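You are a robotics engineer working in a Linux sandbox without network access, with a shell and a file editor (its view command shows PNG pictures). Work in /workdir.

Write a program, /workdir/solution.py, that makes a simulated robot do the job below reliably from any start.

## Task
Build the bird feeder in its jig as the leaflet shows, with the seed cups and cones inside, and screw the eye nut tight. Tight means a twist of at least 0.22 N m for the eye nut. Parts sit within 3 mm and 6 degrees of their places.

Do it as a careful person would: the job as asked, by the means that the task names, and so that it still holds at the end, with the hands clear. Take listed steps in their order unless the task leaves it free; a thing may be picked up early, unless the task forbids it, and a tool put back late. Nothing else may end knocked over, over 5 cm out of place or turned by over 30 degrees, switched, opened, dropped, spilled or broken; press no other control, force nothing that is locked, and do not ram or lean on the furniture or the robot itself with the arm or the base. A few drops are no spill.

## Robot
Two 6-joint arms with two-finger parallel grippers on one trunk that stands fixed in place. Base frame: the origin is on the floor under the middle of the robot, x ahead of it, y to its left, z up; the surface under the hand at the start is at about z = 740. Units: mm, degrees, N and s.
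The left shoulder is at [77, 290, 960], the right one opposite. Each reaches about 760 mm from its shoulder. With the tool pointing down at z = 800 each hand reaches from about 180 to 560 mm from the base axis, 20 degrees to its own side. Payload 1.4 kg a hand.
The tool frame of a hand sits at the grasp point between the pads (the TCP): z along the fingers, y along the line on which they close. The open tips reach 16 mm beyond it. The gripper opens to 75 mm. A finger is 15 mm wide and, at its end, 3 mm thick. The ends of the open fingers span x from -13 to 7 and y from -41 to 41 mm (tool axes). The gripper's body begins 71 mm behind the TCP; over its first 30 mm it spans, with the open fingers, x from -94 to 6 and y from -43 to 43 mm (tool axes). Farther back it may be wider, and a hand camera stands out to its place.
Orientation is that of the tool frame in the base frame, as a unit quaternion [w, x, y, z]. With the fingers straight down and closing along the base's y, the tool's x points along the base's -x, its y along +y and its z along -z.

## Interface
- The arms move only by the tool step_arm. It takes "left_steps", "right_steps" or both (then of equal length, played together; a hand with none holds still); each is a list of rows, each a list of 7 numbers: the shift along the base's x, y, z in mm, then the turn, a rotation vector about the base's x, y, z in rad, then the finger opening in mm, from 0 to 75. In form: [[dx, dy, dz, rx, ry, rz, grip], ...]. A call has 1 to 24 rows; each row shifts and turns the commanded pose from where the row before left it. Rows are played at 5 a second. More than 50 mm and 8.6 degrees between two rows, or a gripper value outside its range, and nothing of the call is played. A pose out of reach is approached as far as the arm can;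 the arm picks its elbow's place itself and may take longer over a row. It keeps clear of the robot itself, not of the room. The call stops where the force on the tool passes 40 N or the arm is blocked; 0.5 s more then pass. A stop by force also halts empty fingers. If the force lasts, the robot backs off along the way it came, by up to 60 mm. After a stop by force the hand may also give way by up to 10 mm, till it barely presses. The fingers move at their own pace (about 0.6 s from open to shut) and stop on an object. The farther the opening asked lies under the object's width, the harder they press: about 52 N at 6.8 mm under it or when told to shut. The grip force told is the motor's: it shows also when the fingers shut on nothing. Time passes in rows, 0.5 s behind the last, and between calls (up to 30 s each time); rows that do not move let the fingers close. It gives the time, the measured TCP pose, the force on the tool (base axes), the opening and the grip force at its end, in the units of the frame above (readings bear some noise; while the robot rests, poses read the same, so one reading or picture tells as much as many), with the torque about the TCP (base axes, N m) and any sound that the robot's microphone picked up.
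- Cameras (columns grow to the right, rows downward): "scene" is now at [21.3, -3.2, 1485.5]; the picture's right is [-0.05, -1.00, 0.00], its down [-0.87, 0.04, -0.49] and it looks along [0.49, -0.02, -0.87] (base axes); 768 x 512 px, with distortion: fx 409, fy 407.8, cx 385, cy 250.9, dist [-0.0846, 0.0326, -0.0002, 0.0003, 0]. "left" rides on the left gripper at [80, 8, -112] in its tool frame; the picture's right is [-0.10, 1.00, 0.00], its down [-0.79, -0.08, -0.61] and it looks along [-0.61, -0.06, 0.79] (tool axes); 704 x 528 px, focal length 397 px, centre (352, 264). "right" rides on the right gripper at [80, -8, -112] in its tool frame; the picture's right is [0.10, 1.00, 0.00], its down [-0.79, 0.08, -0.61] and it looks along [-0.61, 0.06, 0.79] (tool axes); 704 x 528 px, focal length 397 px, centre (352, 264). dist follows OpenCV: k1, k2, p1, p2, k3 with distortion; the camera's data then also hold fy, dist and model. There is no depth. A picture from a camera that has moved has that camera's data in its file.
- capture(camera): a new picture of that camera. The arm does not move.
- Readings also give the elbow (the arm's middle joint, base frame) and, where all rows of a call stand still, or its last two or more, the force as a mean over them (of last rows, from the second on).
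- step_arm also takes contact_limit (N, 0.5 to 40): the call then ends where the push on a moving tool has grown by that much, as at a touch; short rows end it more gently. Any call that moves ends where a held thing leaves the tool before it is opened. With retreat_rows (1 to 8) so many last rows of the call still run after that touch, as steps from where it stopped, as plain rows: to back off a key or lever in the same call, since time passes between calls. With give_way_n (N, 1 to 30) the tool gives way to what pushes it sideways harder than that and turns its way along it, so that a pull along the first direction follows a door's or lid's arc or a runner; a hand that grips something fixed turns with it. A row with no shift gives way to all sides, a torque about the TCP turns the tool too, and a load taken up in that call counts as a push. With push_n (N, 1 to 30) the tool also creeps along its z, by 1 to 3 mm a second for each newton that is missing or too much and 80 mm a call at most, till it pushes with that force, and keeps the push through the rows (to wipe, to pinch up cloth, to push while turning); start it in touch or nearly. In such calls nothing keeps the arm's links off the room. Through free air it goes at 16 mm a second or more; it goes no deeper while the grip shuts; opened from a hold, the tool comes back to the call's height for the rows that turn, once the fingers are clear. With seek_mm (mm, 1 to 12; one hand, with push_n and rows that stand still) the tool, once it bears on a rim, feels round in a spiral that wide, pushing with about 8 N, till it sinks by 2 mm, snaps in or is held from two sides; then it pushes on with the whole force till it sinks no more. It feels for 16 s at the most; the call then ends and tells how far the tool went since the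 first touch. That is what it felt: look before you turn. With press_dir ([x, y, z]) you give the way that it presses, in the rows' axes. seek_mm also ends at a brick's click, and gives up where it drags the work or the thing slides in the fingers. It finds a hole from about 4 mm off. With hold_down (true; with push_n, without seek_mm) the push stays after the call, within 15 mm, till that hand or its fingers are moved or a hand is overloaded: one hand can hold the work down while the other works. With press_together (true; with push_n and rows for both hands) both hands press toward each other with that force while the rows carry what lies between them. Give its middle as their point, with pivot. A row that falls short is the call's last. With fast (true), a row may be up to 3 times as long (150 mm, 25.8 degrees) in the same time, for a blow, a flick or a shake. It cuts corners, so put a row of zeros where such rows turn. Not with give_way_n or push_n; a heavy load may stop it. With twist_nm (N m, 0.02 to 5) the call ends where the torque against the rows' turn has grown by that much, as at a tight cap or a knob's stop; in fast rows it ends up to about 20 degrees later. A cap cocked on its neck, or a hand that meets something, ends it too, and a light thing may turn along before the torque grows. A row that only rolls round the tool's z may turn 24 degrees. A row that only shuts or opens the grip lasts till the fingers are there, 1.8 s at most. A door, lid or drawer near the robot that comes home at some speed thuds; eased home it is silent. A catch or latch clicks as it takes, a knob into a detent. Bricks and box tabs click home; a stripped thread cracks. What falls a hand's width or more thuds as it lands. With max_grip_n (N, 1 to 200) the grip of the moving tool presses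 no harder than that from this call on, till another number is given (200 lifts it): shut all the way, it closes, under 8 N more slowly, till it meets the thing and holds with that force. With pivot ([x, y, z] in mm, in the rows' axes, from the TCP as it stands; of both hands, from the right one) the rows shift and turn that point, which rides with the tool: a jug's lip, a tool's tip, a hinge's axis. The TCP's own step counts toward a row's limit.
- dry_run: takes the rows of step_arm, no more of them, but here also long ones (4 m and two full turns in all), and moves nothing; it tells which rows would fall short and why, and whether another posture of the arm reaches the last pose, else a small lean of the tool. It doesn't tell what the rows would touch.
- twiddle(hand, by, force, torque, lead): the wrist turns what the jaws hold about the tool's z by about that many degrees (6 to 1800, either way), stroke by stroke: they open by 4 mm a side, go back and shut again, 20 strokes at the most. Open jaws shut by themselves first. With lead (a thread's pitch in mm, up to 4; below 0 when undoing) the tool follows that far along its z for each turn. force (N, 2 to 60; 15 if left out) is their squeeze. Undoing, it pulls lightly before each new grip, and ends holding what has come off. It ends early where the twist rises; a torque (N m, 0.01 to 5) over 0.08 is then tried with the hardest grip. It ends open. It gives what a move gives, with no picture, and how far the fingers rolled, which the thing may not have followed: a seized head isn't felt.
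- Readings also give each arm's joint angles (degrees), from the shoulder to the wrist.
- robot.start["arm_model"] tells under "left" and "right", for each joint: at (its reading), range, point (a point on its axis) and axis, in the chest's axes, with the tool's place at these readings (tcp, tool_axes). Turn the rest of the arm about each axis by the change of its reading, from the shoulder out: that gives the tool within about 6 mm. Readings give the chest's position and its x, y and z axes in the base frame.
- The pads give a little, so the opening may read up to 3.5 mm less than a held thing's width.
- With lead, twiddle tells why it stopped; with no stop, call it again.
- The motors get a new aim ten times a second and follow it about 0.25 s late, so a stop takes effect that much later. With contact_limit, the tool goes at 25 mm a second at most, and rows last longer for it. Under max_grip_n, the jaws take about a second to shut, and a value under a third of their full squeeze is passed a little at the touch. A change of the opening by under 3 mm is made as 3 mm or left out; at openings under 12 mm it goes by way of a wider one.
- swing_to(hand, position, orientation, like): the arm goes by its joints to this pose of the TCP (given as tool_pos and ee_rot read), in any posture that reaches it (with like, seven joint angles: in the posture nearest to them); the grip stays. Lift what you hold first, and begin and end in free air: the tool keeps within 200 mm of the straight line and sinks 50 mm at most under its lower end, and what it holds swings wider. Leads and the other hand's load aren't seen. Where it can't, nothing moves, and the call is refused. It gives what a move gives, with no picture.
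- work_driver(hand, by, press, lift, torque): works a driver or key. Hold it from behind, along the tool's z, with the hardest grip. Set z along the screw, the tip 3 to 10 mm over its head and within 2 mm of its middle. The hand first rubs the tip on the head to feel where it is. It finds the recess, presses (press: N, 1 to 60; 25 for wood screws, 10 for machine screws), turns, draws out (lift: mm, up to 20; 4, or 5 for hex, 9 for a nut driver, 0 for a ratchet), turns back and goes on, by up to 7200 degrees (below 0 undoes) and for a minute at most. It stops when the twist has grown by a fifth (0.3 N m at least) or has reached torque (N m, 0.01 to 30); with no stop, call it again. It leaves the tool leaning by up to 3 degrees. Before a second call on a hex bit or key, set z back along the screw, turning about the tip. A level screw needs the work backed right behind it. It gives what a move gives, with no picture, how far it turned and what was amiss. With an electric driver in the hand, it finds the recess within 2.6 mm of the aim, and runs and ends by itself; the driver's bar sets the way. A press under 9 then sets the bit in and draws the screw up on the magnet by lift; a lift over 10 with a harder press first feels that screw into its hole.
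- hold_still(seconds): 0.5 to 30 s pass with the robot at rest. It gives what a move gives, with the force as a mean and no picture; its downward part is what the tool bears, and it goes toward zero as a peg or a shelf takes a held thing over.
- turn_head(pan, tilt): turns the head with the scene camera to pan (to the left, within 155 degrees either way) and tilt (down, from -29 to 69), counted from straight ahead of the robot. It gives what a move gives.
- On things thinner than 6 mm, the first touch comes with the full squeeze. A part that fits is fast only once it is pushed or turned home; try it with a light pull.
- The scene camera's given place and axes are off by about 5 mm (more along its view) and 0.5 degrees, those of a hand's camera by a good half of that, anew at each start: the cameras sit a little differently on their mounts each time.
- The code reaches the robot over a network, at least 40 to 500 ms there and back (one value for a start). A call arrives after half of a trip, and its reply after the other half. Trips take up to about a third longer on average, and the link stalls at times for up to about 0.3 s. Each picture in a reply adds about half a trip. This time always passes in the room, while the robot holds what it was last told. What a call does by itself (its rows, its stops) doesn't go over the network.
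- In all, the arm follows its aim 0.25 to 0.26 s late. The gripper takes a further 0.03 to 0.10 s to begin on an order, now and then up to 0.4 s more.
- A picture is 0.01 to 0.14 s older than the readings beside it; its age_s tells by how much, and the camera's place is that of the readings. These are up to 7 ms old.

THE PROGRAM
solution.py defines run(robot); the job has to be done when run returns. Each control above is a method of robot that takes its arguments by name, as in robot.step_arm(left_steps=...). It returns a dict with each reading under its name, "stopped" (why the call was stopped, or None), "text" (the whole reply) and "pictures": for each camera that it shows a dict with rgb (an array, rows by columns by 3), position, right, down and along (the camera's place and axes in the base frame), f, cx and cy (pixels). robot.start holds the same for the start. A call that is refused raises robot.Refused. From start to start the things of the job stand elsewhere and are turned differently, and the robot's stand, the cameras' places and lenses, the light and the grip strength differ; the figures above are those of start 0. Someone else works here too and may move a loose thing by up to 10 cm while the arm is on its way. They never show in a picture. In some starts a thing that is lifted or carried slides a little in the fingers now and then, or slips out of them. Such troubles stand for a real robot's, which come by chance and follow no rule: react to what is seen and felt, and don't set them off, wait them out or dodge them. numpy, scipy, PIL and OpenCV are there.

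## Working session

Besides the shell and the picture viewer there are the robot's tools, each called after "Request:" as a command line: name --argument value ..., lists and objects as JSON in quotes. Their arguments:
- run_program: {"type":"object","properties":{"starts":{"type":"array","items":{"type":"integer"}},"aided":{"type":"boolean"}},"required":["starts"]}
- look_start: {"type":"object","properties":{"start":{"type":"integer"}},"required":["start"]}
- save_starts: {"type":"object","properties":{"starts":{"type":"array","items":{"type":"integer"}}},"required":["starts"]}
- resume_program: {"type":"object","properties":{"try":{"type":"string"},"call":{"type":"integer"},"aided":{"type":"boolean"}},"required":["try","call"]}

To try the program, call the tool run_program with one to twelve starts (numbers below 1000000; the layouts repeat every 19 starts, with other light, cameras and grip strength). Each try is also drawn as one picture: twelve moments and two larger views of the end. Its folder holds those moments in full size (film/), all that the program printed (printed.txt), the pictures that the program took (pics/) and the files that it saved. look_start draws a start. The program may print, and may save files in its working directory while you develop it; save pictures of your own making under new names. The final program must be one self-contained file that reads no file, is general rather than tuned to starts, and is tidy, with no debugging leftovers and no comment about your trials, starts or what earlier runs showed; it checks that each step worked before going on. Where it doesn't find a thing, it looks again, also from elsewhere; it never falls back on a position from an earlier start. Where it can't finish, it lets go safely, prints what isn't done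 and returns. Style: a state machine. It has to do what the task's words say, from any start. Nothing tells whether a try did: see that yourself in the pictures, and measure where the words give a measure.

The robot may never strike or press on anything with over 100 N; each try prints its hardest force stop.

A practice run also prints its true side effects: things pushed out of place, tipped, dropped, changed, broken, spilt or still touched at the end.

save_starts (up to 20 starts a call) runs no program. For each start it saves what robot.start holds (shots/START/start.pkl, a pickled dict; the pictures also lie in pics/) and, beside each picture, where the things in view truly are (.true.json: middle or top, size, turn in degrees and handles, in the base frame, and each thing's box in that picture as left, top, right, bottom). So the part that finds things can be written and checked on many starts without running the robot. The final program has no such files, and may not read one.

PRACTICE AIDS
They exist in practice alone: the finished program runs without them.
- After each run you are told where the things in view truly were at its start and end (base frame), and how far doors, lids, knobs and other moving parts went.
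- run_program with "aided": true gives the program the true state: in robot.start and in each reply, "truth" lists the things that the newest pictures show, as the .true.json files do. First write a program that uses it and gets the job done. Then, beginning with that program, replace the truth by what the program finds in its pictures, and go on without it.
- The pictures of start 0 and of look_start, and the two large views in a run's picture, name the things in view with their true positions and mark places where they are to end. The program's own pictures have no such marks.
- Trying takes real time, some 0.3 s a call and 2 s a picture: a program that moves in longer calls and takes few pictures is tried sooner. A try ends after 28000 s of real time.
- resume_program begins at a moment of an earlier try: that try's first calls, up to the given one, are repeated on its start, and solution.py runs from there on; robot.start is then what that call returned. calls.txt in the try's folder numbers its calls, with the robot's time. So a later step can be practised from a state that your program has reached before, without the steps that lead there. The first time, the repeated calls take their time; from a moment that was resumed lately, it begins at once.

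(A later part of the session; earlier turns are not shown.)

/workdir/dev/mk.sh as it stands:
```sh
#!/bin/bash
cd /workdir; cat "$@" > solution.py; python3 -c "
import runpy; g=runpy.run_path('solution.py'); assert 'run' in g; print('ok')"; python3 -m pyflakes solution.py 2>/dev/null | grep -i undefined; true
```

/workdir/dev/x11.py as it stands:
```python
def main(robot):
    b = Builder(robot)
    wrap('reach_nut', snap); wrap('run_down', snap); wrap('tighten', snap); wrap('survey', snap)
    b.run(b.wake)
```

```bash
cd /workdir && cat src/g_find.py
```

```text
# ---------------------------------------------------------------- finding loose parts

@dataclass(eq=False)
class Part(Body):
    """A part of the kit.

    It is free after the travel against the way; it has a seat once it is in, and a holder while it is carried.
    """
    kind: Kind = None
    travel: float = 0.0
    way: tuple = (0, 0, -1)
    seat: Seat = None
    holder: Arm = None
    in_hand: np.ndarray = None
    gripped: np.ndarray = None
    width: float = 0.0

    def grip(self, arm, in_hand):
        self.holder, self.width, self.traced, self.in_hand, self.gripped = arm, arm.width, False, in_hand, in_hand

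    def turn_round(self, flip):
        self.pose = self.pose @ flip
        if self.holder:
            self.in_hand, self.gripped = self.in_hand @ flip, self.gripped @ flip

    def expect_in_hand(self, tool):
        """Sets where the part is to be expected in the tool; it can slide along the pads and pivot on them, and little else."""
        strayed = twist_between(np.eye(4), self.in_hand @ inverse(self.gripped))
        self.pose = tool @ nudged(np.eye(4), strayed * (1, 0.5, 1, 0.5, 1, 0.5)) @ self.gripped
        rows = lever(self.pose[:3, 3] - tool[:3, 3]) @ np.kron(np.eye(2), tool[:3, :3])
        self.cov = rows @ spread((1.4, 0.45, 1.4), (0.9, 2, 0.9)) @ rows.T


def likeness(features, tones):
    return np.max([np.exp(-0.5 * (((features - np.float32(mean)) / np.float32(size)) ** 2).sum(-1)) for mean, size in tones], axis=0)


def tone_features(view):
    logs = np.log(cv2.GaussianBlur(np.float32(view.rgb), (0, 0), 0.8) + 8)
    light = logs.mean(2)
    busy = cv2.GaussianBlur(abs(light - cv2.GaussianBlur(light, (0, 0), 2)), (0, 0), 2)
    return np.dstack([logs[..., 0] - logs[..., 1], logs[..., 1] - logs[..., 2], busy])


class Scan:
    """What a located picture shows besides the bodies that are known."""

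    def __init__(self, view, tint):
        self.view, self.bodies = view, []
        features = tone_features(view) - tint
        plain = 0.7 * likeness(features, BACKGROUND) + 0.16
        self.suits = {tones: np.int8(60 * np.log((likeness(features, tones) + 0.1) / plain)) for tones in TONES}
        angles = 2 * np.pi * np.arange(View.BINS) / View.BINS
        lines = np.einsum("khw,kc->hwc", view.edge_map(0.5), np.float32([np.cos(angles), np.sin(angles)]).T)
        self.lines = np.int8((lines / 3.6).round().clip(-127, 127))
        self.depth = np.full(view.size[::-1], 9999, np.int16)
        self.taken = np.zeros(view.size[::-1], bool)
        view.drop_blurred_maps()

    def copy(self, parts):
        """The same scan with these parts known too."""
        twin = copy.copy(self)
        twin.lines, twin.taken = self.lines.copy(), self.taken.copy()
        twin.explain([Body(part.shape, part.pose) for part in parts])
        return twin

    def explain(self, bodies):
        """Takes these bodies' edges and colours out of what is to be searched."""
        view, eye = self.view, self.view.pose[:3, 3]
        self.bodies = self.bodies + bodies
        columns, rows = np.meshgrid(*[np.arange(1.5, size, 4) for size in view.size])
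        rays, depth = view.rays(np.c_[columns.ravel(), rows.ravel()]), np.full(columns.size, 9999.0)
        for body in bodies:
            if body.shape is not MAT:
                near, axes = rays_near(eye, rays, apply(body.pose, body.shape.centre), body.shape.radius), body.pose[:3, :3]
                depth[near] = np.minimum(depth[near], body.shape.cast((eye - body.pose[:3, 3]) @ axes, rays[near] @ axes))
        depth = cv2.resize(np.int16(depth).reshape(columns.shape), view.size, interpolation=cv2.INTER_NEAREST)
        self.depth = np.minimum(self.depth, depth)
        self.taken |= cv2.dilate(np.uint8(depth < 9999), np.ones((5, 5))) > 0
        known = np.zeros(view.size[::-1], np.uint8)
        column, row = Trace(view, self.bodies, [body for body in bodies if body.traced], 1).pixels.round().astype(int).T
        known[row, column] = 1
        self.lines[cv2.dilate(known, np.ones((5, 5))) > 0] = 0

    def sharpness(self, points):
        """In how many pixels a square millimetre shows at each of the points."""
        pixels, depth = self.view.project(points), np.linalg.norm(points - self.view.pose[:3, 3], axis=1)
        column, row = pixels.astype(int).clip(0, self.view.size - 1).T
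        return self.view.inside(pixels, 15) * (depth < self.depth[row, column] + 4) * (self.view.focal[0] / depth) ** 2

    def read(self, points, blur, kind=None):
        """The blurred edge directions (doubled), or how well the colour suits a kind, at these points.

        The points are n x 3 x m, in the camera's frame. Also returns whether each can be seen, and its place in the picture.
        """
        view = self.view
        flat = points[:, :2] / np.maximum(points[:, 2:], 1)
        column, row = ((flat[:, k] * float(view.focal[k]) + float(view.middle[k]) + 0.5).clip(0, view.size[k] - 1).astype(np.int32)
                       for k in (0, 1))
        seen = ((column > 1) & (column < view.size[0] - 2) & (row > 1) & (row < view.size[1] - 2)
                & (np.sqrt((points ** 2).sum(1)) < self.depth[row, column] + 4))
        top, left = (max(each.min(initial=500) - 3 * blur, 0) for each in (row, column))
        window = np.s_[top:row.max(initial=top) + 3 * blur, left:column.max(initial=left) + 3 * blur]
        if kind:
            layer = np.minimum(self.suits[kind.tones][window] / np.float32(120), ~self.taken[window])
        else:
            layer = self.lines[window] * np.float32(blur ** 0.7 / 100)
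        return cv2.GaussianBlur(layer, (0, 0), blur)[row - top, column - left], seen, flat

    def score(self, kind, poses, blur):
        """How strongly the picture speaks for a part of this kind at each of the poses; blur is in mm."""
        if len(poses) > 1000:
            return np.concatenate([self.score(kind, some, blur) for some in np.array_split(poses, 2)])
        place, direction, first, second, smooth, inner = kind.template
        local = (inverse(self.view.pose) @ poses).astype(np.float32)
        axes, origin = local[:, :3, :3], local[:, :3, 3:]
        scale = self.view.focal[0] / max(self.view.pose[2, 3] - TABLE_HEIGHT, 150) / 1.15
        blur = max(round(blur * scale), 1)
        values, seen, _ = self.read(axes @ inner.T.astype(np.float32) + origin, blur, kind)
        scores = (values * seen).mean(1)
        rows = np.flatnonzero(seen.any(1))
        axes, origin = axes[rows], origin[rows]
        eye = -(origin.transpose(0, 2, 1) @ axes)[:, 0]
        facing = [(eye @ normal.T - (place * normal).sum(1)) / np.linalg.norm(eye, axis=1, keepdims=True) for normal in (first, second)]
        shown = np.where(smooth, abs(facing[0] + facing[1]) < 0.55, np.where(facing[0] * facing[1] < 0, 1, 0.4 * (facing[0] > 0)))
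        values, seen, flat = self.read(axes @ place.T + origin, blur)
        heading = axes @ direction.T
        dx, dy = (heading[:, k] - flat[:, k] * heading[:, 2] for k in (0, 1))
        length = np.sqrt(dx * dx + dy * dy) + 1e-6
        agreement = (values[..., 0] * (dx * dx - dy * dy) + values[..., 1] * 2 * dx * dy) / length * np.where(smooth, 1, -1)
        scores[rows] += 1.5 * (shown * seen * (agreement - 0.12 * length)).sum(1) / (shown * length).sum(1)
        return scores * min(scale, 1.0) ** 0.5


class Floor:
    """The heights of the table and of what is known to lie on it."""

    def __init__(self, kit, bodies):
        self.corner = kit[:2, 3] - (320, 800)
        cells = self.corner + 4 * np.stack(np.meshgrid(range(200), range(400), indexing="ij"), -1)
        on_mat = MAT.distance(apply(inverse(kit), np.c_[cells.reshape(-1, 2), np.full(80000, kit[2, 3] + MAT_TOP - 1)])) < 0
        self.heights = np.where(on_mat, MAT_TOP, TABLE_TOP).reshape(200, 400) + kit[2, 3]
        for body in bodies:
            points = apply(body.pose, body.shape.skin)
            np.maximum.at(self.heights, self.cells(points), points[:, 2])

    def cells(self, points):
        return tuple(((points[..., k] - self.corner[k]) / 4).round().astype(int).clip(0, size - 1) for k, size in enumerate((200, 400)))

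    def settle(self, kind, rest, places, headings):
        """The poses in which a part comes to rest on what lies under it."""
        poses = np.tile(np.eye(4), (len(places), 1, 1))
        poses[:, :3, :3] = Rotation.from_rotvec(np.outer(headings, Z)).as_matrix()
        poses[:, :2, 3] = places[:, :2]
        lying = rest @ shift(*-kind.shape.centre)
        skin = apply(lying, kind.shape.skin)
        under = skin[skin[:, 2] < skin[:, 2].min() + 3]
        under = under[np.linspace(0, len(under) - 1, 40).astype(int)]
        heights = self.heights[self.cells(under @ poses[:, :3, :3].transpose(0, 2, 1) + poses[:, None, :3, 3])] - under[:, 2]
        slopes = np.linspace(-0.2, 0.2, 17) if kind.long else np.zeros(1)
        lifts = (heights[:, None] - slopes[:, None] * under[:, 0]).max(2) + 4 * abs(slopes)
        poses[:, 2, 3] = lifts.min(1) - 4 * abs(slopes[lifts.argmin(1)])
        poses[:, :3, :3] = poses[:, :3, :3] @ Rotation.from_rotvec(np.outer(-slopes[lifts.argmin(1)], Y)).as_matrix()
        return poses @ lying

    def lay_flat(self, part):
        """Sets a part that seems to lie on level ground exactly on it; returns whether it does."""
        kind, middle = part.kind, apply(part.pose, part.shape.centre)
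        heights = self.heights[self.cells(apply(part.pose, part.shape.skin))]
        up = max((part.pose[:3, :3] @ (rest @ twin)[2, :3] for rest in kind.rests for twin in kind.twins), key=lambda up: up[2])
        pose = nudged(part.pose, lever(part.pose[:3, 3] - middle) @ np.r_[0, 0, 0, np.cross(up, Z)])
        above = apply(pose, part.shape.corners)[:, 2].min() - heights.min()
        flat = np.percentile(heights, 90) < heights.min() + 1 and abs(above) < 6 and up[2] > (0.99 if kind.long else 0.96)
        if flat:
            part.pose = moved(pose, -above * Z)
        return flat

    def free_places(self, kind, rests, kit):
        """Poses in which a part can be laid on the mat well away from all else, each with a cost."""
        level = self.heights - kit[2, 3] - MAT_TOP
        to_things, to_edge = (4 * cv2.distanceTransform(np.uint8(free), cv2.DIST_L2, 5) for free in (level < 1, level > -1))
        grid = apply(kit, np.array(list(itertools.product(range(-175, 140, 15), range(-390, 400, 15), [0]))))
        found = []
        for rank, rest in enumerate(rests):
            lying = rest @ shift(*-kind.shape.centre)
            skin = apply(lying, kind.shape.skin)
            rim = skin[ConvexHull(skin[:, :2]).vertices]
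            rim = np.vstack([rim[::len(rim) // 12 + 1] * share for share in (1, 0.75, 0.5, 0.25)])
            for heading in (0,) if kind.round and not rank else range(0, 360, 30):
                cells = self.cells(grid[:, None] + apply(turn(Z, heading), rim))
                spare = np.minimum(to_things[cells].min(1), 8 * to_edge[cells].min(1))
                costs = np.where(spare > 18, 8 * np.exp(-spare / 30) + 3 * (rank > 0), np.inf)
                while costs.min() < np.inf:
                    x, y, _ = grid[costs.argmin()]
                    found.append((costs.min(), shift(x, y, kit[2, 3] + MAT_TOP - skin[:, 2].min()) @ turn(Z, heading) @ lying))
                    costs[np.linalg.norm(grid[:, :2] - (x, y), axis=1) < (40 if kind.round and not rank else 150)] = np.inf
        return found


def resting_doubt(kind, pose):
    """The covariance of a part's pose when it was found lying there."""
    long = kind.long
    axis = np.outer(pose[:3, 0], pose[:3, 0]) * long
    cov = np.diag(np.r_[3, 3, 1.5 + 2 * long, np.radians([2, 2, 10 - 7 * long])] ** 2)
    cov[3:, 3:] += axis * np.radians(9) ** 2
    return cov


def guesses(scans, floor, kind, rest, places, effort):
    """The likeliest poses for a part that lies in this way with its middle near one of the places, each with its score.

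    The greater the effort, the more places are tried whose colour does not suit.
    """
    middles = np.c_[places[:, :2], floor.heights[floor.cells(places)] + np.ptp(apply(rest, kind.shape.skin)[:, 2]) / 2]
    appeal = np.zeros(len(places))
    for scan in scans:
        values, seen, _ = scan.read(apply(inverse(scan.view.pose), middles).T[None], 3, kind)
        appeal += (seen * values)[0]
    turns = 8 if kind.long else 1 if kind.round and rest[2, 2] == 1 else 4
    spots = middles[np.argsort(-appeal - 0.25 * RNG.gumbel(size=len(appeal)))[:4000 // turns if kind.long else 2000 * effort // turns]]
    spots = np.repeat(spots, turns, 0)
    headings = RNG.uniform(0, 2 * np.pi, len(spots))
    for blur in (5, 4, 3, 2, 1.5, 1.5):
        poses = floor.settle(kind, rest, spots, headings)
        scores = sum(scan.score(kind, poses, blur) for scan in scans)
        order, best = np.argsort(-scores), []
        while len(order) and len(best) < 18 + 2 * effort:
            near = np.linalg.norm(spots[order, :2] - spots[order[0], :2], axis=1) < 0.6 * kind.shape.radius + 8
            best += list(np.resize(order[near][:4], 4))
            order = order[~near]
        draws = RNG.standard_normal((25 * len(best), 4)) * (np.arange(25 * len(best))[:, None] % 25 > 0)
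        spots, headings = np.repeat(spots[best], 25, 0), np.repeat(headings[best], 25)
        spots[:, :2] += blur * (0.7 * draws[:, :2] + 0.03 * kind.shape.radius * draws[:, 3:] * np.c_[np.cos(headings), np.sin(headings)])
        headings += draws[:, 2] * blur / kind.shape.radius * RNG.choice((1, 1, 5), len(spots))
    return [(scores[k], poses[k]) for k in best[::4]]


def fitted(scans, kind, pose):
    """A guess brought onto the pictures' edges: how strongly they speak for it, and the part."""
    part = Part(kind.shape, pose, resting_doubt(kind, pose), False, kind)
    for widths in ((2.5, 1.8, 1.3), (1.3, 1, 1)):
        traces = [Trace(scan.view, [*scan.bodies, part], [part], 2) for scan in scans]
        cov = adjust(traces, [part], widths, priors={part: pose})[part]
    part.cov = cov + spread(1, 1.5)
    shares, counts = np.array([trace.support() for trace in traces]).T
    scores = [scan.score(kind, part.pose[None], 1.2)[0] for scan in scans]
    score = sum(scores) + 2 * (shares - 0.35) @ counts / max(counts.max(), 1)
    return min(score, score * np.interp(shares @ counts / max(counts.sum(), 1), (0.25, 0.52), (0.1, 1))), part


def speckle(view, pose):
    """How much the colour of a small patch at this pose varies in both directions, as that of seeds does but not a shadow's."""
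    grid = np.stack(np.meshgrid(*[np.arange(-8, 8.1, 0.5)] * 2, [0]), -1)[:, :, 0]
    logs = np.log(view.sample(np.float32(view.rgb), view.project(apply(pose, grid))) + 8)
    tone = cv2.GaussianBlur(logs[..., 2] - logs[..., 0], (0, 0), 1.4)
    bends = np.array([np.gradient(slope) for slope in np.gradient(tone)]).T[3:-3, 3:-3]
    return 1000 * np.median(abs(np.linalg.eigvalsh(bends)).min(-1))


def edge_fits(scans, kind, poses):
    """The poses near these in which a part's exact edges fit best, the best first."""
    options = []
    for pose in poses:
        body, middle = Body(kind.shape, pose, resting_doubt(kind, pose)), apply(pose, kind.shape.centre)
        traces, carry = [Trace(scan.view, [*scan.bodies, body], [body], 2) for scan in scans], lever(middle - pose[:3, 3])
        twist = search(traces, [body], middle, carry @ body.cov @ carry.T + spread((4, 4, 1), 0), 400)
        body.pose = nudged(pose, lever(pose[:3, 3] - middle) @ twist)
        adjust(traces, [body], (2, 1.4, 1, 1))
        shares, counts = np.array([trace.support() for trace in traces]).T
        options.append((shares @ counts / max(counts.sum(), 1), body.pose))
    return [pose for _, pose in sorted(options, key=lambda option: -option[0])]


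def odd_roll(part):
    """How unusually a long part lies, from 0 (flat on a face) to 1 (upside down)."""
    up = np.abs(part.pose[2, 1:3])
    return 1.0 if part.pose[2, 2] < -0.7 and part.kind is not SLAT else up.min()


def refound(scans, lost):
    """The score and the part that the pictures show best near where one was last known to be."""
    body = Body(lost.shape, lost.pose)
    traces = [Trace(scan.view, [*scan.bodies, body], [body], 2) for scan in scans]
    score, part = fitted(scans, lost.kind, nudged(lost.pose, search(traces, [body], lost.pose[:3, 3], spread(5, 5))))
    part.travel, part.way = lost.travel, lost.way
    return score, part


def best_guess(scans, floor, kind, places, effort, lost):
    """The score and the part of this kind that the pictures show best, near the places or near one that was lost."""
    found = sorted((guess for rest in kind.rests for guess in guesses(scans, floor, kind, rest, places, effort)),
                   key=lambda guess: -guess[0])
    poses = [pose for _, pose in found[:6 if kind.long else None]]
    fits = sorted((fitted(scans, kind, pose) for pose in poses), key=lambda fit: -fit[0])
    centres = np.array([apply(part.pose, kind.shape.centre) for _, part in fits])
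    if kind is NUT:
        apart = [centre for k, centre in enumerate(centres) if (np.linalg.norm(centres[:k] - centre, axis=1) > 12).all()]
        groups = [floor.settle(kind, rest, np.tile(centre, (15, 1)), np.radians(range(0, 360, 24)))
                  for centre in apart[:4] for rest in kind.rests]
    elif kind.long:
        heading = np.arctan2(*fits[0][1].pose[1::-1, 0])
        middle = shift(*kind.shape.centre)
        groups = [floor.settle(kind, rest, centres[[0, 0]], np.full(2, heading)) for rest in kind.rests]
        groups += [[fits[0][1].pose @ middle @ turn(X, side + roll) @ inverse(middle) for roll in (-20, -7, 7, 20)]
                   for side in range(0, 360, 90)]
    else:
        groups = [poses]
    fits += [fitted(scans, kind, pose) for group in groups for pose in edge_fits(scans, kind, group)[:3]]
    score, part = max(fits, key=lambda fit: fit[0] * (1 - 0.3 * kind.long * odd_roll(fit[1])))
    score, part = max([(score, part)] + [refound(scans, each) for each in lost if each.kind is kind], key=lambda fit: fit[0])
    for scan in scans:
        scan.view.drop_blurred_maps()
    return score, part
```

```bash
cd /workdir && dev/mk.sh src/*.py dev/hook.py dev/x11.py && mkdir -p bak/src_028 && cp src/*.py bak/src_028/ && python3 -m pyflakes solution.py 2>&1 | head; sleep 60; cat /tmp/a.txt | tail -5
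```

```text
ok
python3.13: No module named pyflakes
Put in: seed cup.
   == take seed cup [-168  480  -39] for 5 call 103 cost 2.8 left g [-0.5  0.  36. ] z [ 0.1 -0.2 -1. ] [ 0.1  0.1 -1. ] stop 0 sl 24  4s
   -- fit seed cup [-168  481   -6] for 5 call 110 cost 1.7 left g [-0.3 -0.2 36.8] z [ 0.1 -0.2 -1. ] [ 0.1  0.1 -1. ] stop 0 sl 24  0s
Put in: seed cup.
   == take cone [-160 -270  -30] for 6 call 122 cost 4.4 right g [ 5.4  0.  22.9] z [ 0.   0.8 -0.6] [ 0.5  0.5 -0.6] stop 0 sl 52  2s
```

Request:
run_program --starts '[148,149,150,151,152,153,154,157,159,163,164,165]'

```text
start 148: the program ran to its end; ended at 1987 s after 956 calls; force stops 0; side effects: none; picture: runs/028_start148/film.png
truly, at the start (base frame, mm): feeder gable middle [535.0, -225.0, 811.0], turned 0.0 degrees; feeder gable middle [535.0, -275.0, 811.0], turned 0.0 degrees; side rail middle [535.0, -330.0, 771.0], turned 0.0 degrees; side rail middle [535.0, -380.0, 771.0], turned 0.0 degrees; ridge beam middle [535.0, -433.0, 770.0], turned 0.0 degrees; roof slat middle [535.0, 67.0, 759.0], turned 0.0 degrees; roof slat middle [535.0, 127.0, 759.0], turned 0.0 degrees; roof slat middle [535.0, 187.0, 759.0], turned 0.0 degrees; roof slat middle [535.0, 247.0, 759.0], turned 0.0 degrees; ridge board middle [535.0, 307.0, 764.0], turned 0.0 degrees; perch middle [367.0, 67.0, 761.0], turned -90.0 degrees; perch middle [367.0, 109.0, 761.0], turned -90.0 degrees; perch middle [368.0, 151.0, 761.0], turned -90.0 degrees; perch middle [368.0, 193.0, 761.0], turned -90.0 degrees; seed cup middle [369.0, 364.0, 755.0], turned 1.0 degrees; seeded cone middle [605.0, 7.0, 775.0], turned 7.0 degrees
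truly, at the end (base frame, mm): feeder gable middle [496.0, 2.0, 826.0], turned 0.0 degrees; feeder gable middle [496.0, -154.0, 826.0], turned 0.0 degrees; side rail middle [558.0, -76.0, 795.0], turned 90.0 degrees; side rail middle [434.0, -76.0, 795.0], turned 90.0 degrees; ridge beam middle [496.0, -75.0, 870.0], turned 90.0 degrees; roof slat middle [444.0, -75.0, 869.0], turned -90.0 degrees; roof slat middle [548.0, -76.0, 869.0], turned -90.0 degrees; roof slat middle [517.0, -76.0, 881.0], turned -90.0 degrees; roof slat middle [474.0, -75.0, 881.0], turned -90.0 degrees; ridge board middle [496.0, -75.0, 895.0], turned -90.0 degrees; perch middle [415.0, -121.0, 767.0], turned -88.0 degrees; perch middle [415.0, -31.0, 767.0], turned -88.0 degrees; seeded cone middle [496.0, -121.0, 805.0], turned 4.0 degrees; seed cup middle [464.0, -76.0, 782.0], turned -145.0 degrees; rod collar middle [495.0, -75.0, 909.0], turned -159.0 degrees; eye nut middle [496.0, -76.0, 939.0], turned -70.0 degrees
The bird feeder is built.
wall 3291 {'step_arm': 2643, 'capture': 304} cpu 221 MB 254

start 149: the program ran to its end; ended at 1926 s after 749 calls; force stops 0; side effects: none; picture: runs/028_start149/film.png
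truly, at the start (base frame, mm): feeder gable middle [485.0, -175.0, 811.0], turned 0.0 degrees; feeder gable middle [485.0, -225.0, 811.0], turned 0.0 degrees; side rail middle [485.0, -280.0, 771.0], turned 0.0 degrees; side rail middle [485.0, -330.0, 771.0], turned 0.0 degrees; ridge beam middle [485.0, -383.0, 770.0], turned 0.0 degrees; roof slat middle [485.0, 117.0, 759.0], turned 0.0 degrees; roof slat middle [485.0, 177.0, 759.0], turned 0.0 degrees; roof slat middle [485.0, 237.0, 759.0], turned 0.0 degrees; roof slat middle [485.0, 297.0, 759.0], turned 0.0 degrees; ridge board middle [485.0, 357.0, 764.0], turned 0.0 degrees; perch middle [317.0, 117.0, 761.0], turned -90.0 degrees; perch middle [317.0, 159.0, 761.0], turned -90.0 degrees; perch middle [317.0, 201.0, 761.0], turned -90.0 degrees; perch middle [317.0, 243.0, 761.0], turned -90.0 degrees; seed cup middle [434.0, 432.0, 760.0], turned 160.0 degrees; seeded cone middle [331.0, -160.0, 775.0], turned -150.0 degrees
truly, at the end (base frame, mm): feeder gable middle [446.0, 53.0, 826.0], turned 0.0 degrees; feeder gable middle [446.0, -103.0, 826.0], turned 0.0 degrees; side rail middle [508.0, -25.0, 795.0], turned 90.0 degrees; side rail middle [384.0, -25.0, 795.0], turned 90.0 degrees; ridge beam middle [446.0, -25.0, 870.0], turned 90.0 degrees; roof slat middle [394.0, -25.0, 869.0], turned -90.0 degrees; roof slat middle [498.0, -25.0, 869.0], turned -90.0 degrees; roof slat middle [467.0, -25.0, 881.0], turned -90.0 degrees; roof slat middle [424.0, -25.0, 881.0], turned -90.0 degrees; ridge board middle [517.0, 300.0, 764.0], turned -18.0 degrees; perch middle [525.0, -70.0, 767.0], turned -90.0 degrees; perch middle [525.0, 20.0, 767.0], turned 90.0 degrees; perch middle [366.0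, -70.0, 767.0], turned -90.0 degrees; perch middle [366.0, 20.0, 767.0], turned -90.0 degrees; seed cup middle [413.0, -25.0, 782.0], turned -37.0 degrees; seeded cone middle [445.0, 20.0, 805.0], turned -19.0 degrees
Not done: put in the ridge board; put in the spacer; put in the eye nut; tighten the eye nut.
wall 2909 {'step_arm': 1903, 'capture': 350} cpu 401 MB 267

start 150: the program ran to its end; ended at 2245 s after 1020 calls; force stops 0; side effects: none; picture: runs/028_start150/film.png
truly, at the start (base frame, mm): feeder gable middle [435.0, -125.0, 811.0], turned 0.0 degrees; feeder gable middle [435.0, -175.0, 811.0], turned 0.0 degrees; side rail middle [435.0, -230.0, 771.0], turned 0.0 degrees; side rail middle [435.0, -280.0, 771.0], turned 0.0 degrees; ridge beam middle [435.0, -333.0, 770.0], turned 0.0 degrees; roof slat middle [435.0, 167.0, 759.0], turned 0.0 degrees; roof slat middle [435.0, 227.0, 759.0], turned 0.0 degrees; roof slat middle [435.0, 287.0, 759.0], turned 0.0 degrees; roof slat middle [435.0, 347.0, 759.0], turned 0.0 degrees; ridge board middle [496.0, 475.0, 752.0], turned -149.0 degrees; perch middle [267.0, 167.0, 761.0], turned -90.0 degrees; perch middle [267.0, 209.0, 761.0], turned -90.0 degrees; perch middle [267.0, 251.0, 761.0], turned -90.0 degrees; perch middle [267.0, 293.0, 761.0], turned -90.0 degrees; seed cup middle [319.0, 508.0, 760.0], turned -148.0 degrees; seeded cone middle [258.0, -26.0, 775.0], turned -174.0 degrees
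truly, at the end (base frame, mm): feeder gable middle [396.0, 103.0, 826.0], turned 0.0 degrees; feeder gable middle [395.0, -53.0, 826.0], turned 0.0 degrees; side rail middle [333.0, 26.0, 795.0], turned 90.0 degrees; roof slat middle [344.0, 26.0, 869.0], turned -90.0 degrees; roof slat middle [448.0, 25.0, 869.0], turned -90.0 degrees; roof slat middle [417.0, 25.0, 881.0], turned -90.0 degrees; roof slat middle [375.0, 26.0, 881.0], turned -90.0 degrees; ridge board middle [396.0, 25.0, 895.0], turned 90.0 degrees; perch middle [315.0, -19.0, 767.0], turned -91.0 degrees; perch middle [315.0, 71.0, 767.0], turned -90.0 degrees; seed cup middle [364.0, 25.0, 782.0], turned -26.0 degrees; rod collar middle [396.0, 25.0, 909.0], turned -75.0 degrees; eye nut middle [395.0, 25.0, 939.0], turned 24.0 degrees
The bird feeder is built.
wall 3628 {'step_arm': 2824, 'capture': 367} cpu 295 MB 258

start 151: the program ran to its end; ended at 2248 s after 1029 calls; force stops 0; side effects: none; picture: runs/028_start151/film.png
truly, at the start (base frame, mm): feeder gable middle [485.0, -75.0, 811.0], turned 0.0 degrees; feeder gable middle [485.0, -125.0, 811.0], turned 0.0 degrees; side rail middle [485.0, -180.0, 771.0], turned 0.0 degrees; side rail middle [485.0, -230.0, 771.0], turned 0.0 degrees; ridge beam middle [485.0, -283.0, 770.0], turned 0.0 degrees; roof slat middle [485.0, 217.0, 759.0], turned 0.0 degrees; roof slat middle [485.0, 277.0, 759.0], turned 0.0 degrees; roof slat middle [485.0, 337.0, 759.0], turned 0.0 degrees; roof slat middle [485.0, 397.0, 759.0], turned 0.0 degrees; ridge board middle [478.0, 527.0, 751.0], turned -25.0 degrees; perch middle [318.0, 217.0, 761.0], turned -90.0 degrees; perch middle [318.0, 259.0, 761.0], turned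 -90.0 degrees; perch middle [318.0, 301.0, 761.0], turned -90.0 degrees; perch middle [318.0, 343.0, 761.0], turned -90.0 degrees; seed cup middle [277.0, 554.0, 760.0], turned 15.0 degrees; seeded cone middle [297.0, 9.0, 775.0], turned 146.0 degrees
truly, at the end (base frame, mm): feeder gable middle [445.0, 153.0, 826.0], turned 0.0 degrees; feeder gable middle [445.0, -3.0, 826.0], turned 0.0 degrees; side rail middle [383.0, 74.0, 795.0], turned 90.0 degrees; roof slat middle [393.0, 75.0, 869.0], turned -90.0 degrees; roof slat middle [466.0, 75.0, 881.0], turned -90.0 degrees; roof slat middle [497.0, 75.0, 869.0], turned -90.0 degrees; roof slat middle [423.0, 75.0, 881.0], turned -90.0 degrees; ridge board middle [445.0, 75.0, 895.0], turned -90.0 degrees; perch middle [364.0, 30.0, 767.0], turned -90.0 degrees; perch middle [364.0, 119.0, 767.0], turned -89.0 degrees; seed cup middle [412.0, 75.0, 782.0], turned 133.0 degrees; rod collar middle [445.0, 75.0, 909.0], turned 156.0 degrees; eye nut middle [445.0, 75.0, 939.0], turned 54.0 degrees
The bird feeder is built.
wall 3670 {'step_arm': 2661, 'capture': 313} cpu 425 MB 237

start 152: the program ran to its end; ended at 2287 s after 998 calls; force stops 0; side effects: none; picture: runs/028_start152/film.png
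truly, at the start (base frame, mm): feeder gable middle [485.0, -225.0, 811.0], turned 0.0 degrees; feeder gable middle [485.0, -275.0, 811.0], turned 0.0 degrees; side rail middle [485.0, -330.0, 771.0], turned 0.0 degrees; side rail middle [485.0, -380.0, 771.0], turned 0.0 degrees; ridge beam middle [485.0, -433.0, 770.0], turned 0.0 degrees; roof slat middle [485.0, 67.0, 759.0], turned 0.0 degrees; roof slat middle [485.0, 127.0, 759.0], turned 0.0 degrees; roof slat middle [485.0, 187.0, 759.0], turned 0.0 degrees; roof slat middle [485.0, 247.0, 759.0], turned 0.0 degrees; ridge board middle [436.0, 391.0, 756.0], turned 74.0 degrees; perch middle [317.0, 67.0, 761.0], turned -90.0 degrees; perch middle [317.0, 109.0, 761.0], turned -90.0 degrees; perch middle [317.0, 151.0, 761.0], turned -90.0 degrees; perch middle [317.0, 193.0, 761.0], turned -90.0 degrees; seed cup middle [285.0, 396.0, 760.0], turned -136.0 degrees; seeded cone middle [278.0, -449.0, 775.0], turned -178.0 degrees
truly, at the end (base frame, mm): feeder gable middle [446.0, 4.0, 826.0], turned 0.0 degrees; feeder gable middle [445.0, -152.0, 826.0], turned 0.0 degrees; side rail middle [508.0, -75.0, 795.0], turned 90.0 degrees; side rail middle [384.0, -74.0, 795.0], turned 90.0 degrees; roof slat middle [393.0, -74.0, 869.0], turned -90.0 degrees; roof slat middle [497.0, -75.0, 869.0], turned 90.0 degrees; roof slat middle [466.0, -75.0, 881.0], turned -90.0 degrees; roof slat middle [424.0, -74.0, 881.0], turned -90.0 degrees; ridge board middle [445.0, -74.0, 895.0], turned -90.0 degrees; perch middle [364.0, -119.0, 767.0], turned -90.0 degrees; perch middle [365.0, -29.0, 767.0], turned -91.0 degrees; seed cup middle [413.0, -74.0, 782.0], turned -8.0 degrees; rod collar middle [445.0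, -74.0, 909.0], turned 106.0 degrees; eye nut middle [445.0, -75.0, 939.0], turned 2.0 degrees
The bird feeder is built.
wall 3554 {'step_arm': 2846, 'capture': 368} cpu 196 MB 270

start 153: the program ran to its end; ended at 1406 s after 670 calls; force stops 0; side effects: none; picture: runs/028_start153/film.png
truly, at the start (base frame, mm): feeder gable middle [535.0, -175.0, 811.0], turned 0.0 degrees; feeder gable middle [535.0, -225.0, 811.0], turned 0.0 degrees; side rail middle [535.0, -280.0, 771.0], turned 0.0 degrees; side rail middle [535.0, -330.0, 771.0], turned 0.0 degrees; ridge beam middle [535.0, -383.0, 770.0], turned 0.0 degrees; roof slat middle [535.0, 117.0, 759.0], turned 0.0 degrees; roof slat middle [535.0, 177.0, 759.0], turned 0.0 degrees; roof slat middle [535.0, 237.0, 759.0], turned 0.0 degrees; roof slat middle [535.0, 297.0, 759.0], turned 0.0 degrees; ridge board middle [476.0, 427.0, 752.0], turned -146.0 degrees; perch middle [367.0, 117.0, 761.0], turned -90.0 degrees; perch middle [367.0, 159.0, 761.0], turned -90.0 degrees; perch middle [367.0, 201.0, 761.0], turned -90.0 degrees; perch middle [367.0, 243.0, 761.0], turned -90.0 degrees; seed cup middle [372.0, -22.0, 768.0], turned -47.0 degrees; seeded cone middle [341.0, 52.0, 775.0], turned 55.0 degrees
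truly, at the end (base frame, mm): feeder gable middle [494.0, 53.0, 826.0], turned 0.0 degrees; feeder gable middle [495.0, -103.0, 826.0], turned 0.0 degrees; side rail middle [321.0, -131.0, 761.0], turned -90.0 degrees; side rail middle [535.0, -330.0, 771.0], turned 0.0 degrees; ridge beam middle [535.0, -383.0, 770.0], turned 0.0 degrees; roof slat middle [535.0, 117.0, 759.0], turned 0.0 degrees; roof slat middle [535.0, 177.0, 759.0], turned 0.0 degrees; roof slat middle [535.0, 237.0, 759.0], turned 0.0 degrees; roof slat middle [535.0, 297.0, 759.0], turned 0.0 degrees; ridge board middle [476.0, 427.0, 752.0], turned -146.0 degrees; perch middle [574.0, -70.0, 767.0], turned -90.0 degrees; perch middle [574.0, 21.0, 767.0], turned -90.0 degrees; perch middle [415.0, -69.0, 767.0], turned -90.0 degrees; perch middle [415.0, 21.0, 767.0], turned -90.0 degrees; seed cup middle [527.0, -24.0, 782.0], turned -78.0 degrees; seeded cone middle [495.0, -69.0, 805.0], turned -118.0 degrees
Not done: put in the side rail; put in the side rail; put in the ridge beam; put in the roof slat; put in the roof slat; put in the roof slat; put in the roof slat; put in the ridge board; put in the spacer; put in the eye nut; tighten the eye nut.
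wall 2077 {'step_arm': 1532, 'capture': 228} cpu 239 MB 240

start 154: the program ran to its end; ended at 2364 s after 1088 calls; force stops 0; side effects: none; picture: runs/028_start154/film.png
truly, at the start (base frame, mm): feeder gable middle [485.0, -225.0, 811.0], turned 0.0 degrees; feeder gable middle [485.0, -275.0, 811.0], turned 0.0 degrees; side rail middle [485.0, -330.0, 771.0], turned 0.0 degrees; side rail middle [485.0, -380.0, 771.0], turned 0.0 degrees; ridge beam middle [485.0, -433.0, 770.0], turned 0.0 degrees; roof slat middle [485.0, 67.0, 759.0], turned 0.0 degrees; roof slat middle [485.0, 127.0, 759.0], turned 0.0 degrees; roof slat middle [485.0, 187.0, 759.0], turned 0.0 degrees; roof slat middle [485.0, 247.0, 759.0], turned 0.0 degrees; ridge board middle [484.0, 363.0, 757.0], turned 133.0 degrees; perch middle [318.0, 67.0, 761.0], turned -90.0 degrees; perch middle [318.0, 109.0, 761.0], turned -90.0 degrees; perch middle [318.0, 151.0, 761.0], turned -90.0 degrees; perch middle [318.0, 193.0, 761.0], turned -90.0 degrees; seed cup middle [356.0, 376.0, 755.0], turned 179.0 degrees; seeded cone middle [263.0, 8.0, 775.0], turned -99.0 degrees
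truly, at the end (base frame, mm): feeder gable middle [445.0, 3.0, 826.0], turned 0.0 degrees; feeder gable middle [444.0, -153.0, 826.0], turned 0.0 degrees; side rail middle [506.0, -75.0, 795.0], turned 90.0 degrees; side rail middle [382.0, -74.0, 795.0], turned 90.0 degrees; roof slat middle [393.0, -74.0, 869.0], turned -90.0 degrees; roof slat middle [496.0, -75.0, 869.0], turned 90.0 degrees; roof slat middle [466.0, -75.0, 881.0], turned -90.0 degrees; roof slat middle [423.0, -75.0, 881.0], turned -90.0 degrees; ridge board middle [445.0, -75.0, 895.0], turned 90.0 degrees; perch middle [525.0, -120.0, 767.0], turned -91.0 degrees; perch middle [364.0, -119.0, 767.0], turned -90.0 degrees; perch middle [365.0, -29.0, 767.0], turned -90.0 degrees; seed cup middle [413.0, -74.0, 782.0], turned -36.0 degrees; rod collar middle [445.0, -75.0, 909.0], turned 65.0 degrees; eye nut middle [445.0, -75.0, 939.0], turned 66.0 degrees
The bird feeder is built.
wall 3717 {'step_arm': 2769, 'capture': 360} cpu 382 MB 346

start 157: the program ran to its end; ended at 2346 s after 941 calls; force stops 0; side effects: none; picture: runs/028_start157/film.png
truly, at the start (base frame, mm): feeder gable middle [435.0, -75.0, 811.0], turned 0.0 degrees; feeder gable middle [435.0, -125.0, 811.0], turned 0.0 degrees; side rail middle [435.0, -180.0, 771.0], turned 0.0 degrees; side rail middle [435.0, -230.0, 771.0], turned 0.0 degrees; ridge beam middle [435.0, -283.0, 770.0], turned 0.0 degrees; roof slat middle [435.0, 217.0, 759.0], turned 0.0 degrees; roof slat middle [435.0, 277.0, 759.0], turned 0.0 degrees; roof slat middle [435.0, 337.0, 759.0], turned 0.0 degrees; roof slat middle [435.0, 397.0, 759.0], turned 0.0 degrees; ridge board middle [515.0, 514.0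, 748.0], turned 177.0 degrees; perch middle [267.0, 217.0, 761.0], turned -90.0 degrees; perch middle [267.0, 259.0, 761.0], turned -90.0 degrees; perch middle [267.0, 301.0, 761.0], turned -90.0 degrees; perch middle [267.0, 343.0, 761.0], turned -90.0 degrees; seed cup middle [321.0, 560.0, 760.0], turned -58.0 degrees; seeded cone middle [238.0, 126.0, 775.0], turned 168.0 degrees
truly, at the end (base frame, mm): feeder gable middle [395.0, 154.0, 826.0], turned 0.0 degrees; feeder gable middle [395.0, -2.0, 826.0], turned 0.0 degrees; side rail middle [333.0, 76.0, 795.0], turned 90.0 degrees; roof slat middle [343.0, 76.0, 869.0], turned -90.0 degrees; roof slat middle [447.0, 75.0, 869.0], turned -90.0 degrees; roof slat middle [416.0, 75.0, 881.0], turned -90.0 degrees; roof slat middle [374.0, 76.0, 881.0], turned -90.0 degrees; ridge board middle [395.0, 75.0, 895.0], turned 90.0 degrees; perch middle [478.0, 30.0, 767.0], turned -90.0 degrees; perch middle [314.0, 31.0, 767.0], turned -90.0 degrees; perch middle [315.0, 121.0, 767.0], turned -90.0 degrees; seed cup middle [363.0, 75.0, 782.0], turned 51.0 degrees; rod collar middle [395.0, 75.0, 909.0], turned -130.0 degrees; eye nut middle [395.0, 75.0, 939.0], turned 27.0 degrees
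The bird feeder is built.
wall 3642 {'step_arm': 2807, 'capture': 466} cpu 242 MB 255

start 159: the program ran to its end; ended at 2219 s after 1022 calls; force stops 0; side effects: none; picture: runs/028_start159/film.png
truly, at the start (base frame, mm): feeder gable middle [435.0, -175.0, 811.0], turned 0.0 degrees; feeder gable middle [435.0, -225.0, 811.0], turned 0.0 degrees; side rail middle [435.0, -280.0, 771.0], turned 0.0 degrees; side rail middle [435.0, -330.0, 771.0], turned 0.0 degrees; ridge beam middle [415.0, -430.0, 760.0], turned -28.0 degrees; roof slat middle [435.0, 117.0, 759.0], turned 0.0 degrees; roof slat middle [435.0, 177.0, 759.0], turned 0.0 degrees; roof slat middle [435.0, 237.0, 759.0], turned 0.0 degrees; roof slat middle [435.0, 297.0, 759.0], turned 0.0 degrees; ridge board middle [332.0, 449.0, 748.0], turned -178.0 degrees; perch middle [267.0, 117.0, 761.0], turned -90.0 degrees; perch middle [267.0, 159.0, 761.0], turned -90.0 degrees; perch middle [267.0, 201.0, 761.0], turned -90.0 degrees; perch middle [267.0, 243.0, 761.0], turned -90.0 degrees; seed cup middle [189.0, 348.0, 760.0], turned 17.0 degrees; seeded cone middle [207.0, -416.0, 775.0], turned 2.0 degrees
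truly, at the end (base frame, mm): feeder gable middle [396.0, 53.0, 826.0], turned 0.0 degrees; feeder gable middle [394.0, -103.0, 826.0], turned -1.0 degrees; side rail middle [333.0, -24.0, 795.0], turned 90.0 degrees; roof slat middle [343.0, -25.0, 869.0], turned -90.0 degrees; roof slat middle [447.0, -25.0, 869.0], turned -90.0 degrees; roof slat middle [416.0, -25.0, 881.0], turned -90.0 degrees; roof slat middle [374.0, -24.0, 881.0], turned -90.0 degrees; ridge board middle [395.0, -25.0, 895.0], turned 90.0 degrees; perch middle [315.0, -69.0, 767.0], turned -90.0 degrees; perch middle [315.0, 21.0, 767.0], turned -90.0 degrees; seed cup middle [363.0, -24.0, 782.0], turned -45.0 degrees; seeded cone middle [394.0, -70.0, 805.0], turned 160.0 degrees; rod collar middle [395.0, -25.0, 909.0], turned 81.0 degrees; eye nut middle [395.0, -25.0, 939.0], turned -45.0 degrees
The bird feeder is built.
wall 3367 {'step_arm': 2529, 'capture': 362} cpu 290 MB 287

start 163: the program ran to its end; ended at 2248 s after 930 calls; force stops 0; side effects: none; picture: runs/028_start163/film.png
truly, at the start (base frame, mm): feeder gable middle [485.0, -175.0, 811.0], turned 0.0 degrees; feeder gable middle [485.0, -225.0, 811.0], turned 0.0 degrees; side rail middle [485.0, -280.0, 771.0], turned 0.0 degrees; side rail middle [485.0, -330.0, 771.0], turned 0.0 degrees; ridge beam middle [485.0, -383.0, 770.0], turned 0.0 degrees; roof slat middle [485.0, 117.0, 759.0], turned 0.0 degrees; roof slat middle [485.0, 177.0, 759.0], turned 0.0 degrees; roof slat middle [485.0, 237.0, 759.0], turned 0.0 degrees; roof slat middle [485.0, 297.0, 759.0], turned 0.0 degrees; ridge board middle [339.0, 420.0, 751.0], turned 22.0 degrees; perch middle [317.0, 117.0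, 761.0], turned -90.0 degrees; perch middle [317.0, 159.0, 761.0], turned -90.0 degrees; perch middle [317.0, 201.0, 761.0], turned -90.0 degrees; perch middle [317.0, 243.0, 761.0], turned -90.0 degrees; seed cup middle [491.0, 455.0, 760.0], turned 120.0 degrees; seeded cone middle [374.0, -239.0, 775.0], turned 58.0 degrees
truly, at the end (base frame, mm): feeder gable middle [445.0, 54.0, 826.0], turned 0.0 degrees; feeder gable middle [444.0, -102.0, 826.0], turned 0.0 degrees; side rail middle [507.0, -24.0, 795.0], turned 90.0 degrees; side rail middle [382.0, -24.0, 795.0], turned 90.0 degrees; roof slat middle [393.0, -24.0, 869.0], turned -90.0 degrees; roof slat middle [497.0, -25.0, 869.0], turned -90.0 degrees; roof slat middle [466.0, -25.0, 881.0], turned -90.0 degrees; roof slat middle [423.0, -24.0, 881.0], turned -90.0 degrees; ridge board middle [445.0, -24.0, 895.0], turned -90.0 degrees; perch middle [525.0, -70.0, 767.0], turned -90.0 degrees; perch middle [364.0, -69.0, 767.0], turned -91.0 degrees; perch middle [365.0, 21.0, 767.0], turned -91.0 degrees; seed cup middle [413.0, -25.0, 782.0], turned -117.0 degrees; rod collar middle [445.0, -24.0, 909.0], turned -8.0 degrees; eye nut middle [445.0, -25.0, 939.0], turned -2.0 degrees
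The bird feeder is built.
wall 3543 {'step_arm': 2739, 'capture': 359} cpu 272 MB 255

start 164: the program ran to its end; ended at 1981 s after 904 calls; force stops 0; side effects: none; picture: runs/028_start164/film.png
truly, at the start (base frame, mm): feeder gable middle [485.0, -275.0, 811.0], turned 0.0 degrees; feeder gable middle [485.0, -325.0, 811.0], turned 0.0 degrees; side rail middle [485.0, -380.0, 771.0], turned 0.0 degrees; side rail middle [485.0, -430.0, 771.0], turned 0.0 degrees; ridge beam middle [485.0, -483.0, 770.0], turned 0.0 degrees; roof slat middle [485.0, 17.0, 759.0], turned 0.0 degrees; roof slat middle [485.0, 77.0, 759.0], turned 0.0 degrees; roof slat middle [485.0, 137.0, 759.0], turned 0.0 degrees; roof slat middle [485.0, 197.0, 759.0], turned 0.0 degrees; ridge board middle [405.0, 333.0, 753.0], turned -118.0 degrees; perch middle [318.0, 17.0, 761.0], turned -90.0 degrees; perch middle [318.0, 59.0, 761.0], turned -90.0 degrees; perch middle [318.0, 101.0, 761.0], turned -90.0 degrees; perch middle [318.0, 143.0, 761.0], turned -90.0 degrees; seed cup middle [304.0, 346.0, 760.0], turned -27.0 degrees; seeded cone middle [232.0, -83.0, 767.0], turned -71.0 degrees
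truly, at the end (base frame, mm): feeder gable middle [446.0, -47.0, 826.0], turned 0.0 degrees; feeder gable middle [444.0, -203.0, 826.0], turned 0.0 degrees; side rail middle [507.0, -126.0, 795.0], turned 89.0 degrees; side rail middle [383.0, -125.0, 795.0], turned 89.0 degrees; ridge beam middle [445.0, -125.0, 870.0], turned 89.0 degrees; roof slat middle [393.0, -125.0, 869.0], turned 90.0 degrees; roof slat middle [497.0, -126.0, 869.0], turned 90.0 degrees; roof slat middle [466.0, -126.0, 881.0], turned 90.0 degrees; roof slat middle [424.0, -125.0, 881.0], turned -90.0 degrees; ridge board middle [445.0, -126.0, 895.0], turned 90.0 degrees; perch middle [365.0, -170.0, 767.0], turned -90.0 degrees; perch middle [365.0, -80.0, 767.0], turned -90.0 degrees; seed cup middle [412.0, -125.0, 782.0], turned -144.0 degrees; seeded cone middle [445.0, -170.0, 805.0], turned 149.0 degrees; rod collar middle [445.0, -125.0, 909.0], turned -85.0 degrees; eye nut middle [445.0, -125.0, 939.0], turned 86.0 degrees
The bird feeder is built.
wall 3197 {'step_arm': 2522, 'capture': 349} cpu 180 MB 264

start 165: the program ran to its end; ended at 1761 s after 808 calls; force stops 0; side effects: none; picture: runs/028_start165/film.png
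truly, at the start (base frame, mm): feeder gable middle [535.0, -125.0, 811.0], turned 0.0 degrees; feeder gable middle [535.0, -175.0, 811.0], turned 0.0 degrees; side rail middle [535.0, -230.0, 771.0], turned 0.0 degrees; side rail middle [535.0, -280.0, 771.0], turned 0.0 degrees; ridge beam middle [554.0, -356.0, 766.0], turned 155.0 degrees; roof slat middle [535.0, 167.0, 759.0], turned 0.0 degrees; roof slat middle [535.0, 227.0, 759.0], turned 0.0 degrees; roof slat middle [535.0, 287.0, 759.0], turned 0.0 degrees; roof slat middle [535.0, 347.0, 759.0], turned 0.0 degrees; ridge board middle [535.0, 407.0, 764.0], turned 0.0 degrees; perch middle [367.0, 167.0, 761.0], turned -90.0 degrees; perch middle [367.0, 209.0, 761.0], turned -90.0 degrees; perch middle [367.0, 251.0, 761.0], turned -90.0 degrees; perch middle [367.0, 293.0, 761.0], turned -90.0 degrees; seed cup middle [365.0, 501.0, 760.0], turned -35.0 degrees; seeded cone middle [348.0, -108.0, 775.0], turned 118.0 degrees
truly, at the end (base frame, mm): feeder gable middle [498.0, 108.0, 834.0], turned 0.0 degrees; feeder gable middle [498.0, -48.0, 834.0], turned 0.0 degrees; side rail middle [559.0, 30.0, 803.0], turned 90.0 degrees; side rail middle [435.0, 30.0, 803.0], turned 90.0 degrees; ridge beam middle [371.0, -46.0, 760.0], turned 121.0 degrees; roof slat middle [535.0, 167.0, 759.0], turned 0.0 degrees; roof slat middle [535.0, 227.0, 759.0], turned 0.0 degrees; roof slat middle [535.0, 287.0, 759.0], turned 0.0 degrees; roof slat middle [535.0, 347.0, 759.0], turned 0.0 degrees; ridge board middle [535.0, 407.0, 764.0], turned 0.0 degrees; perch middle [578.0, -15.0, 775.0], turned -90.0 degrees; perch middle [417.0, -14.0, 775.0], turned -91.0 degrees; perch middle [416.0, 76.0,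 775.0], turned -91.0 degrees; seed cup middle [465.0, 31.0, 790.0], turned 72.0 degrees; seeded cone middle [498.0, -15.0, 813.0], turned 69.0 degrees; seed cup middle [530.0, 30.0, 790.0], turned -55.0 degrees
Not done: put in the ridge beam; put in the roof slat; put in the roof slat; put in the roof slat; put in the roof slat; put in the ridge board; put in the spacer; put in the eye nut; tighten the eye nut.
wall 3227 {'step_arm': 2716, 'capture': 292} cpu 144 MB 259
```

```bash
cd /workdir; for s in 148 149 150 151 152 153 154 157 159 163 164 165; do echo "== $s"; grep -nE "Trouble|stopped|heard|OUT OF|pressed|borne" runs/028_start$s/notes.txt | cut -c1-170 | head -24; done; grep -E "=====|Trouble|open|Trace" /tmp/a.txt | head
```

```text
== 148
491:   [887] stopped: stopped in row 18 (right hand): the torque grew by the amount asked; the commanded pose is now the measured one
== 149
363:   [641] stopped: stopped in row 9 (left hand): the held thing left the tool; the commanded pose is now the measured one
364:   [641] heard: thud
365:stopped in row 9 (left hand): the held thing left the
366:Trouble: stopped in row 9 (left hand): the held thing left the tool; the commanded pose is now the measured one.
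372:Trouble: no way was found to take the ridge board.
378:Trouble: no way was found to take the ridge board.
384:Trouble: no way was found to take the ridge board.
390:Trouble: no way was found to take the ridge board.
396:Trouble: no way was found to take the ridge board.
402:Trouble: no way was found to take the ridge board.
408:Trouble: no way was found to take the ridge board.
414:Trouble: no way was found to take the ridge board.
== 150
136:Trouble: the seed cup is not seen where it should be.
507:   [892] stopped: stopped in row 18 (right hand): the held thing left the tool; the commanded pose is now the measured one
561:   [951] stopped: stopped in row 16 (left hand): the held thing left the tool; the commanded pose is now the measured one
== 151
342:   [588] OUT OF REACH
343:Trouble: a pose was out of reach.
346:   [593] OUT OF REACH
347:Trouble: a pose was out of reach.
549:   [970] stopped: stopped in row 18 (left hand): the torque grew by the amount asked; the commanded pose is now the measured one
== 152
28:   [62] stopped: stopped in row 11 (right hand): the held thing left the tool; the commanded pose is now the measured one
29:Trouble: stopped in row 11 (right hand): the held thing left the tool; the commanded pose is now the measured one.
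59:   [118] stopped: stopped in row 6 (left hand): the held thing left the tool; the commanded pose is now the measured one
60:Trouble: stopped in row 6 (left hand): the held thing left the tool; the commanded pose is now the measured one.
537:   [904] stopped: stopped in row 14 (left hand): the held thing left the tool; the commanded pose is now the measured one
== 153
334:Trouble: the side rail gets no nearer to its seat.
== 154
359:   [616] stopped: stopped in row 7 (left hand): the held thing left the tool; the commanded pose is now the measured one
360:Trouble: stopped in row 7 (left hand): the held thing left the tool; the commanded pose is now the measured one.
362:Trouble: the roof slat has slipped out.
418:   [728] stopped: stopped in row 9 (right hand): the held thing left the tool; the commanded pose is now the measured one
419:   [728] heard: thud
420:stopped in row 9 (right hand): the held thing left the
421:Trouble: stopped in row 9 (right hand): the held thing left the tool; the commanded pose is now the measured one.
453:Trouble: the fingers missed the eye nut.
565:   [989] stopped: stopped in row 13 (right hand): the held thing left the tool; the commanded pose is now the measured one
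== 157
75:Trouble: the cone is not seen where it should be.
493:   [850] stopped: stopped in row 11 (left hand): the held thing left the tool; the commanded pose is now the measured one
== 159
153:Trouble: the cone is not seen where it should be.
162:Trouble: the cone is not seen where it should be.
174:Trouble: the cone is not seen where it should be.
183:Trouble: the cone is not seen where it should be.
192:Trouble: the cone is not seen where it should be.
201:Trouble: the cone is not seen where it should be.
529:   [944] stopped: stopped in row 14 (right hand): the torque grew by the amount asked; the commanded pose is now the measured one
== 163
392:Trouble: no way was found to take the eye nut.
== 164
472:   [809] stopped: stopped in row 15 (right hand): the held thing left the tool; the commanded pose is now the measured one
== 165
267:Trouble: the ridge beam is not seen where it should be.
270:Trouble: the ridge beam is not seen where it should be.
273:   [486] stopped: stopped in row 15 (right hand): the force on the tool changed by as much as was asked; the commanded pose now lies on the row's line, as far along a
274:Trouble: stopped in row 15 (right hand): the force on the tool changed by as much as was asked; the commanded pose now lies on the row's line, as far along as the too
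281:Trouble: the fingers missed the ridge beam.
286:Trouble: the fingers missed the ridge beam.
297:   [543] stopped: stopped in row 8 (left hand): the held thing left the tool; the commanded pose is now the measured one
298:   [543] heard: thud
299:stopped in row 8 (left hand): the held thing left the
300:Trouble: stopped in row 8 (left hand): the held thing left the tool; the commanded pose is now the measured one.
373:Trouble: the ridge beam did not go in.
450:Trouble: the ridge beam did not go in.
===== 35 (445, -25)
open 0 calls 580 sim 1309 cpu 81
===== 37 (445, 75)
open 0 calls 640 sim 1416 cpu 191
===== 38 (445, -75)
open 0 calls 600 sim 1360 cpu 143
```

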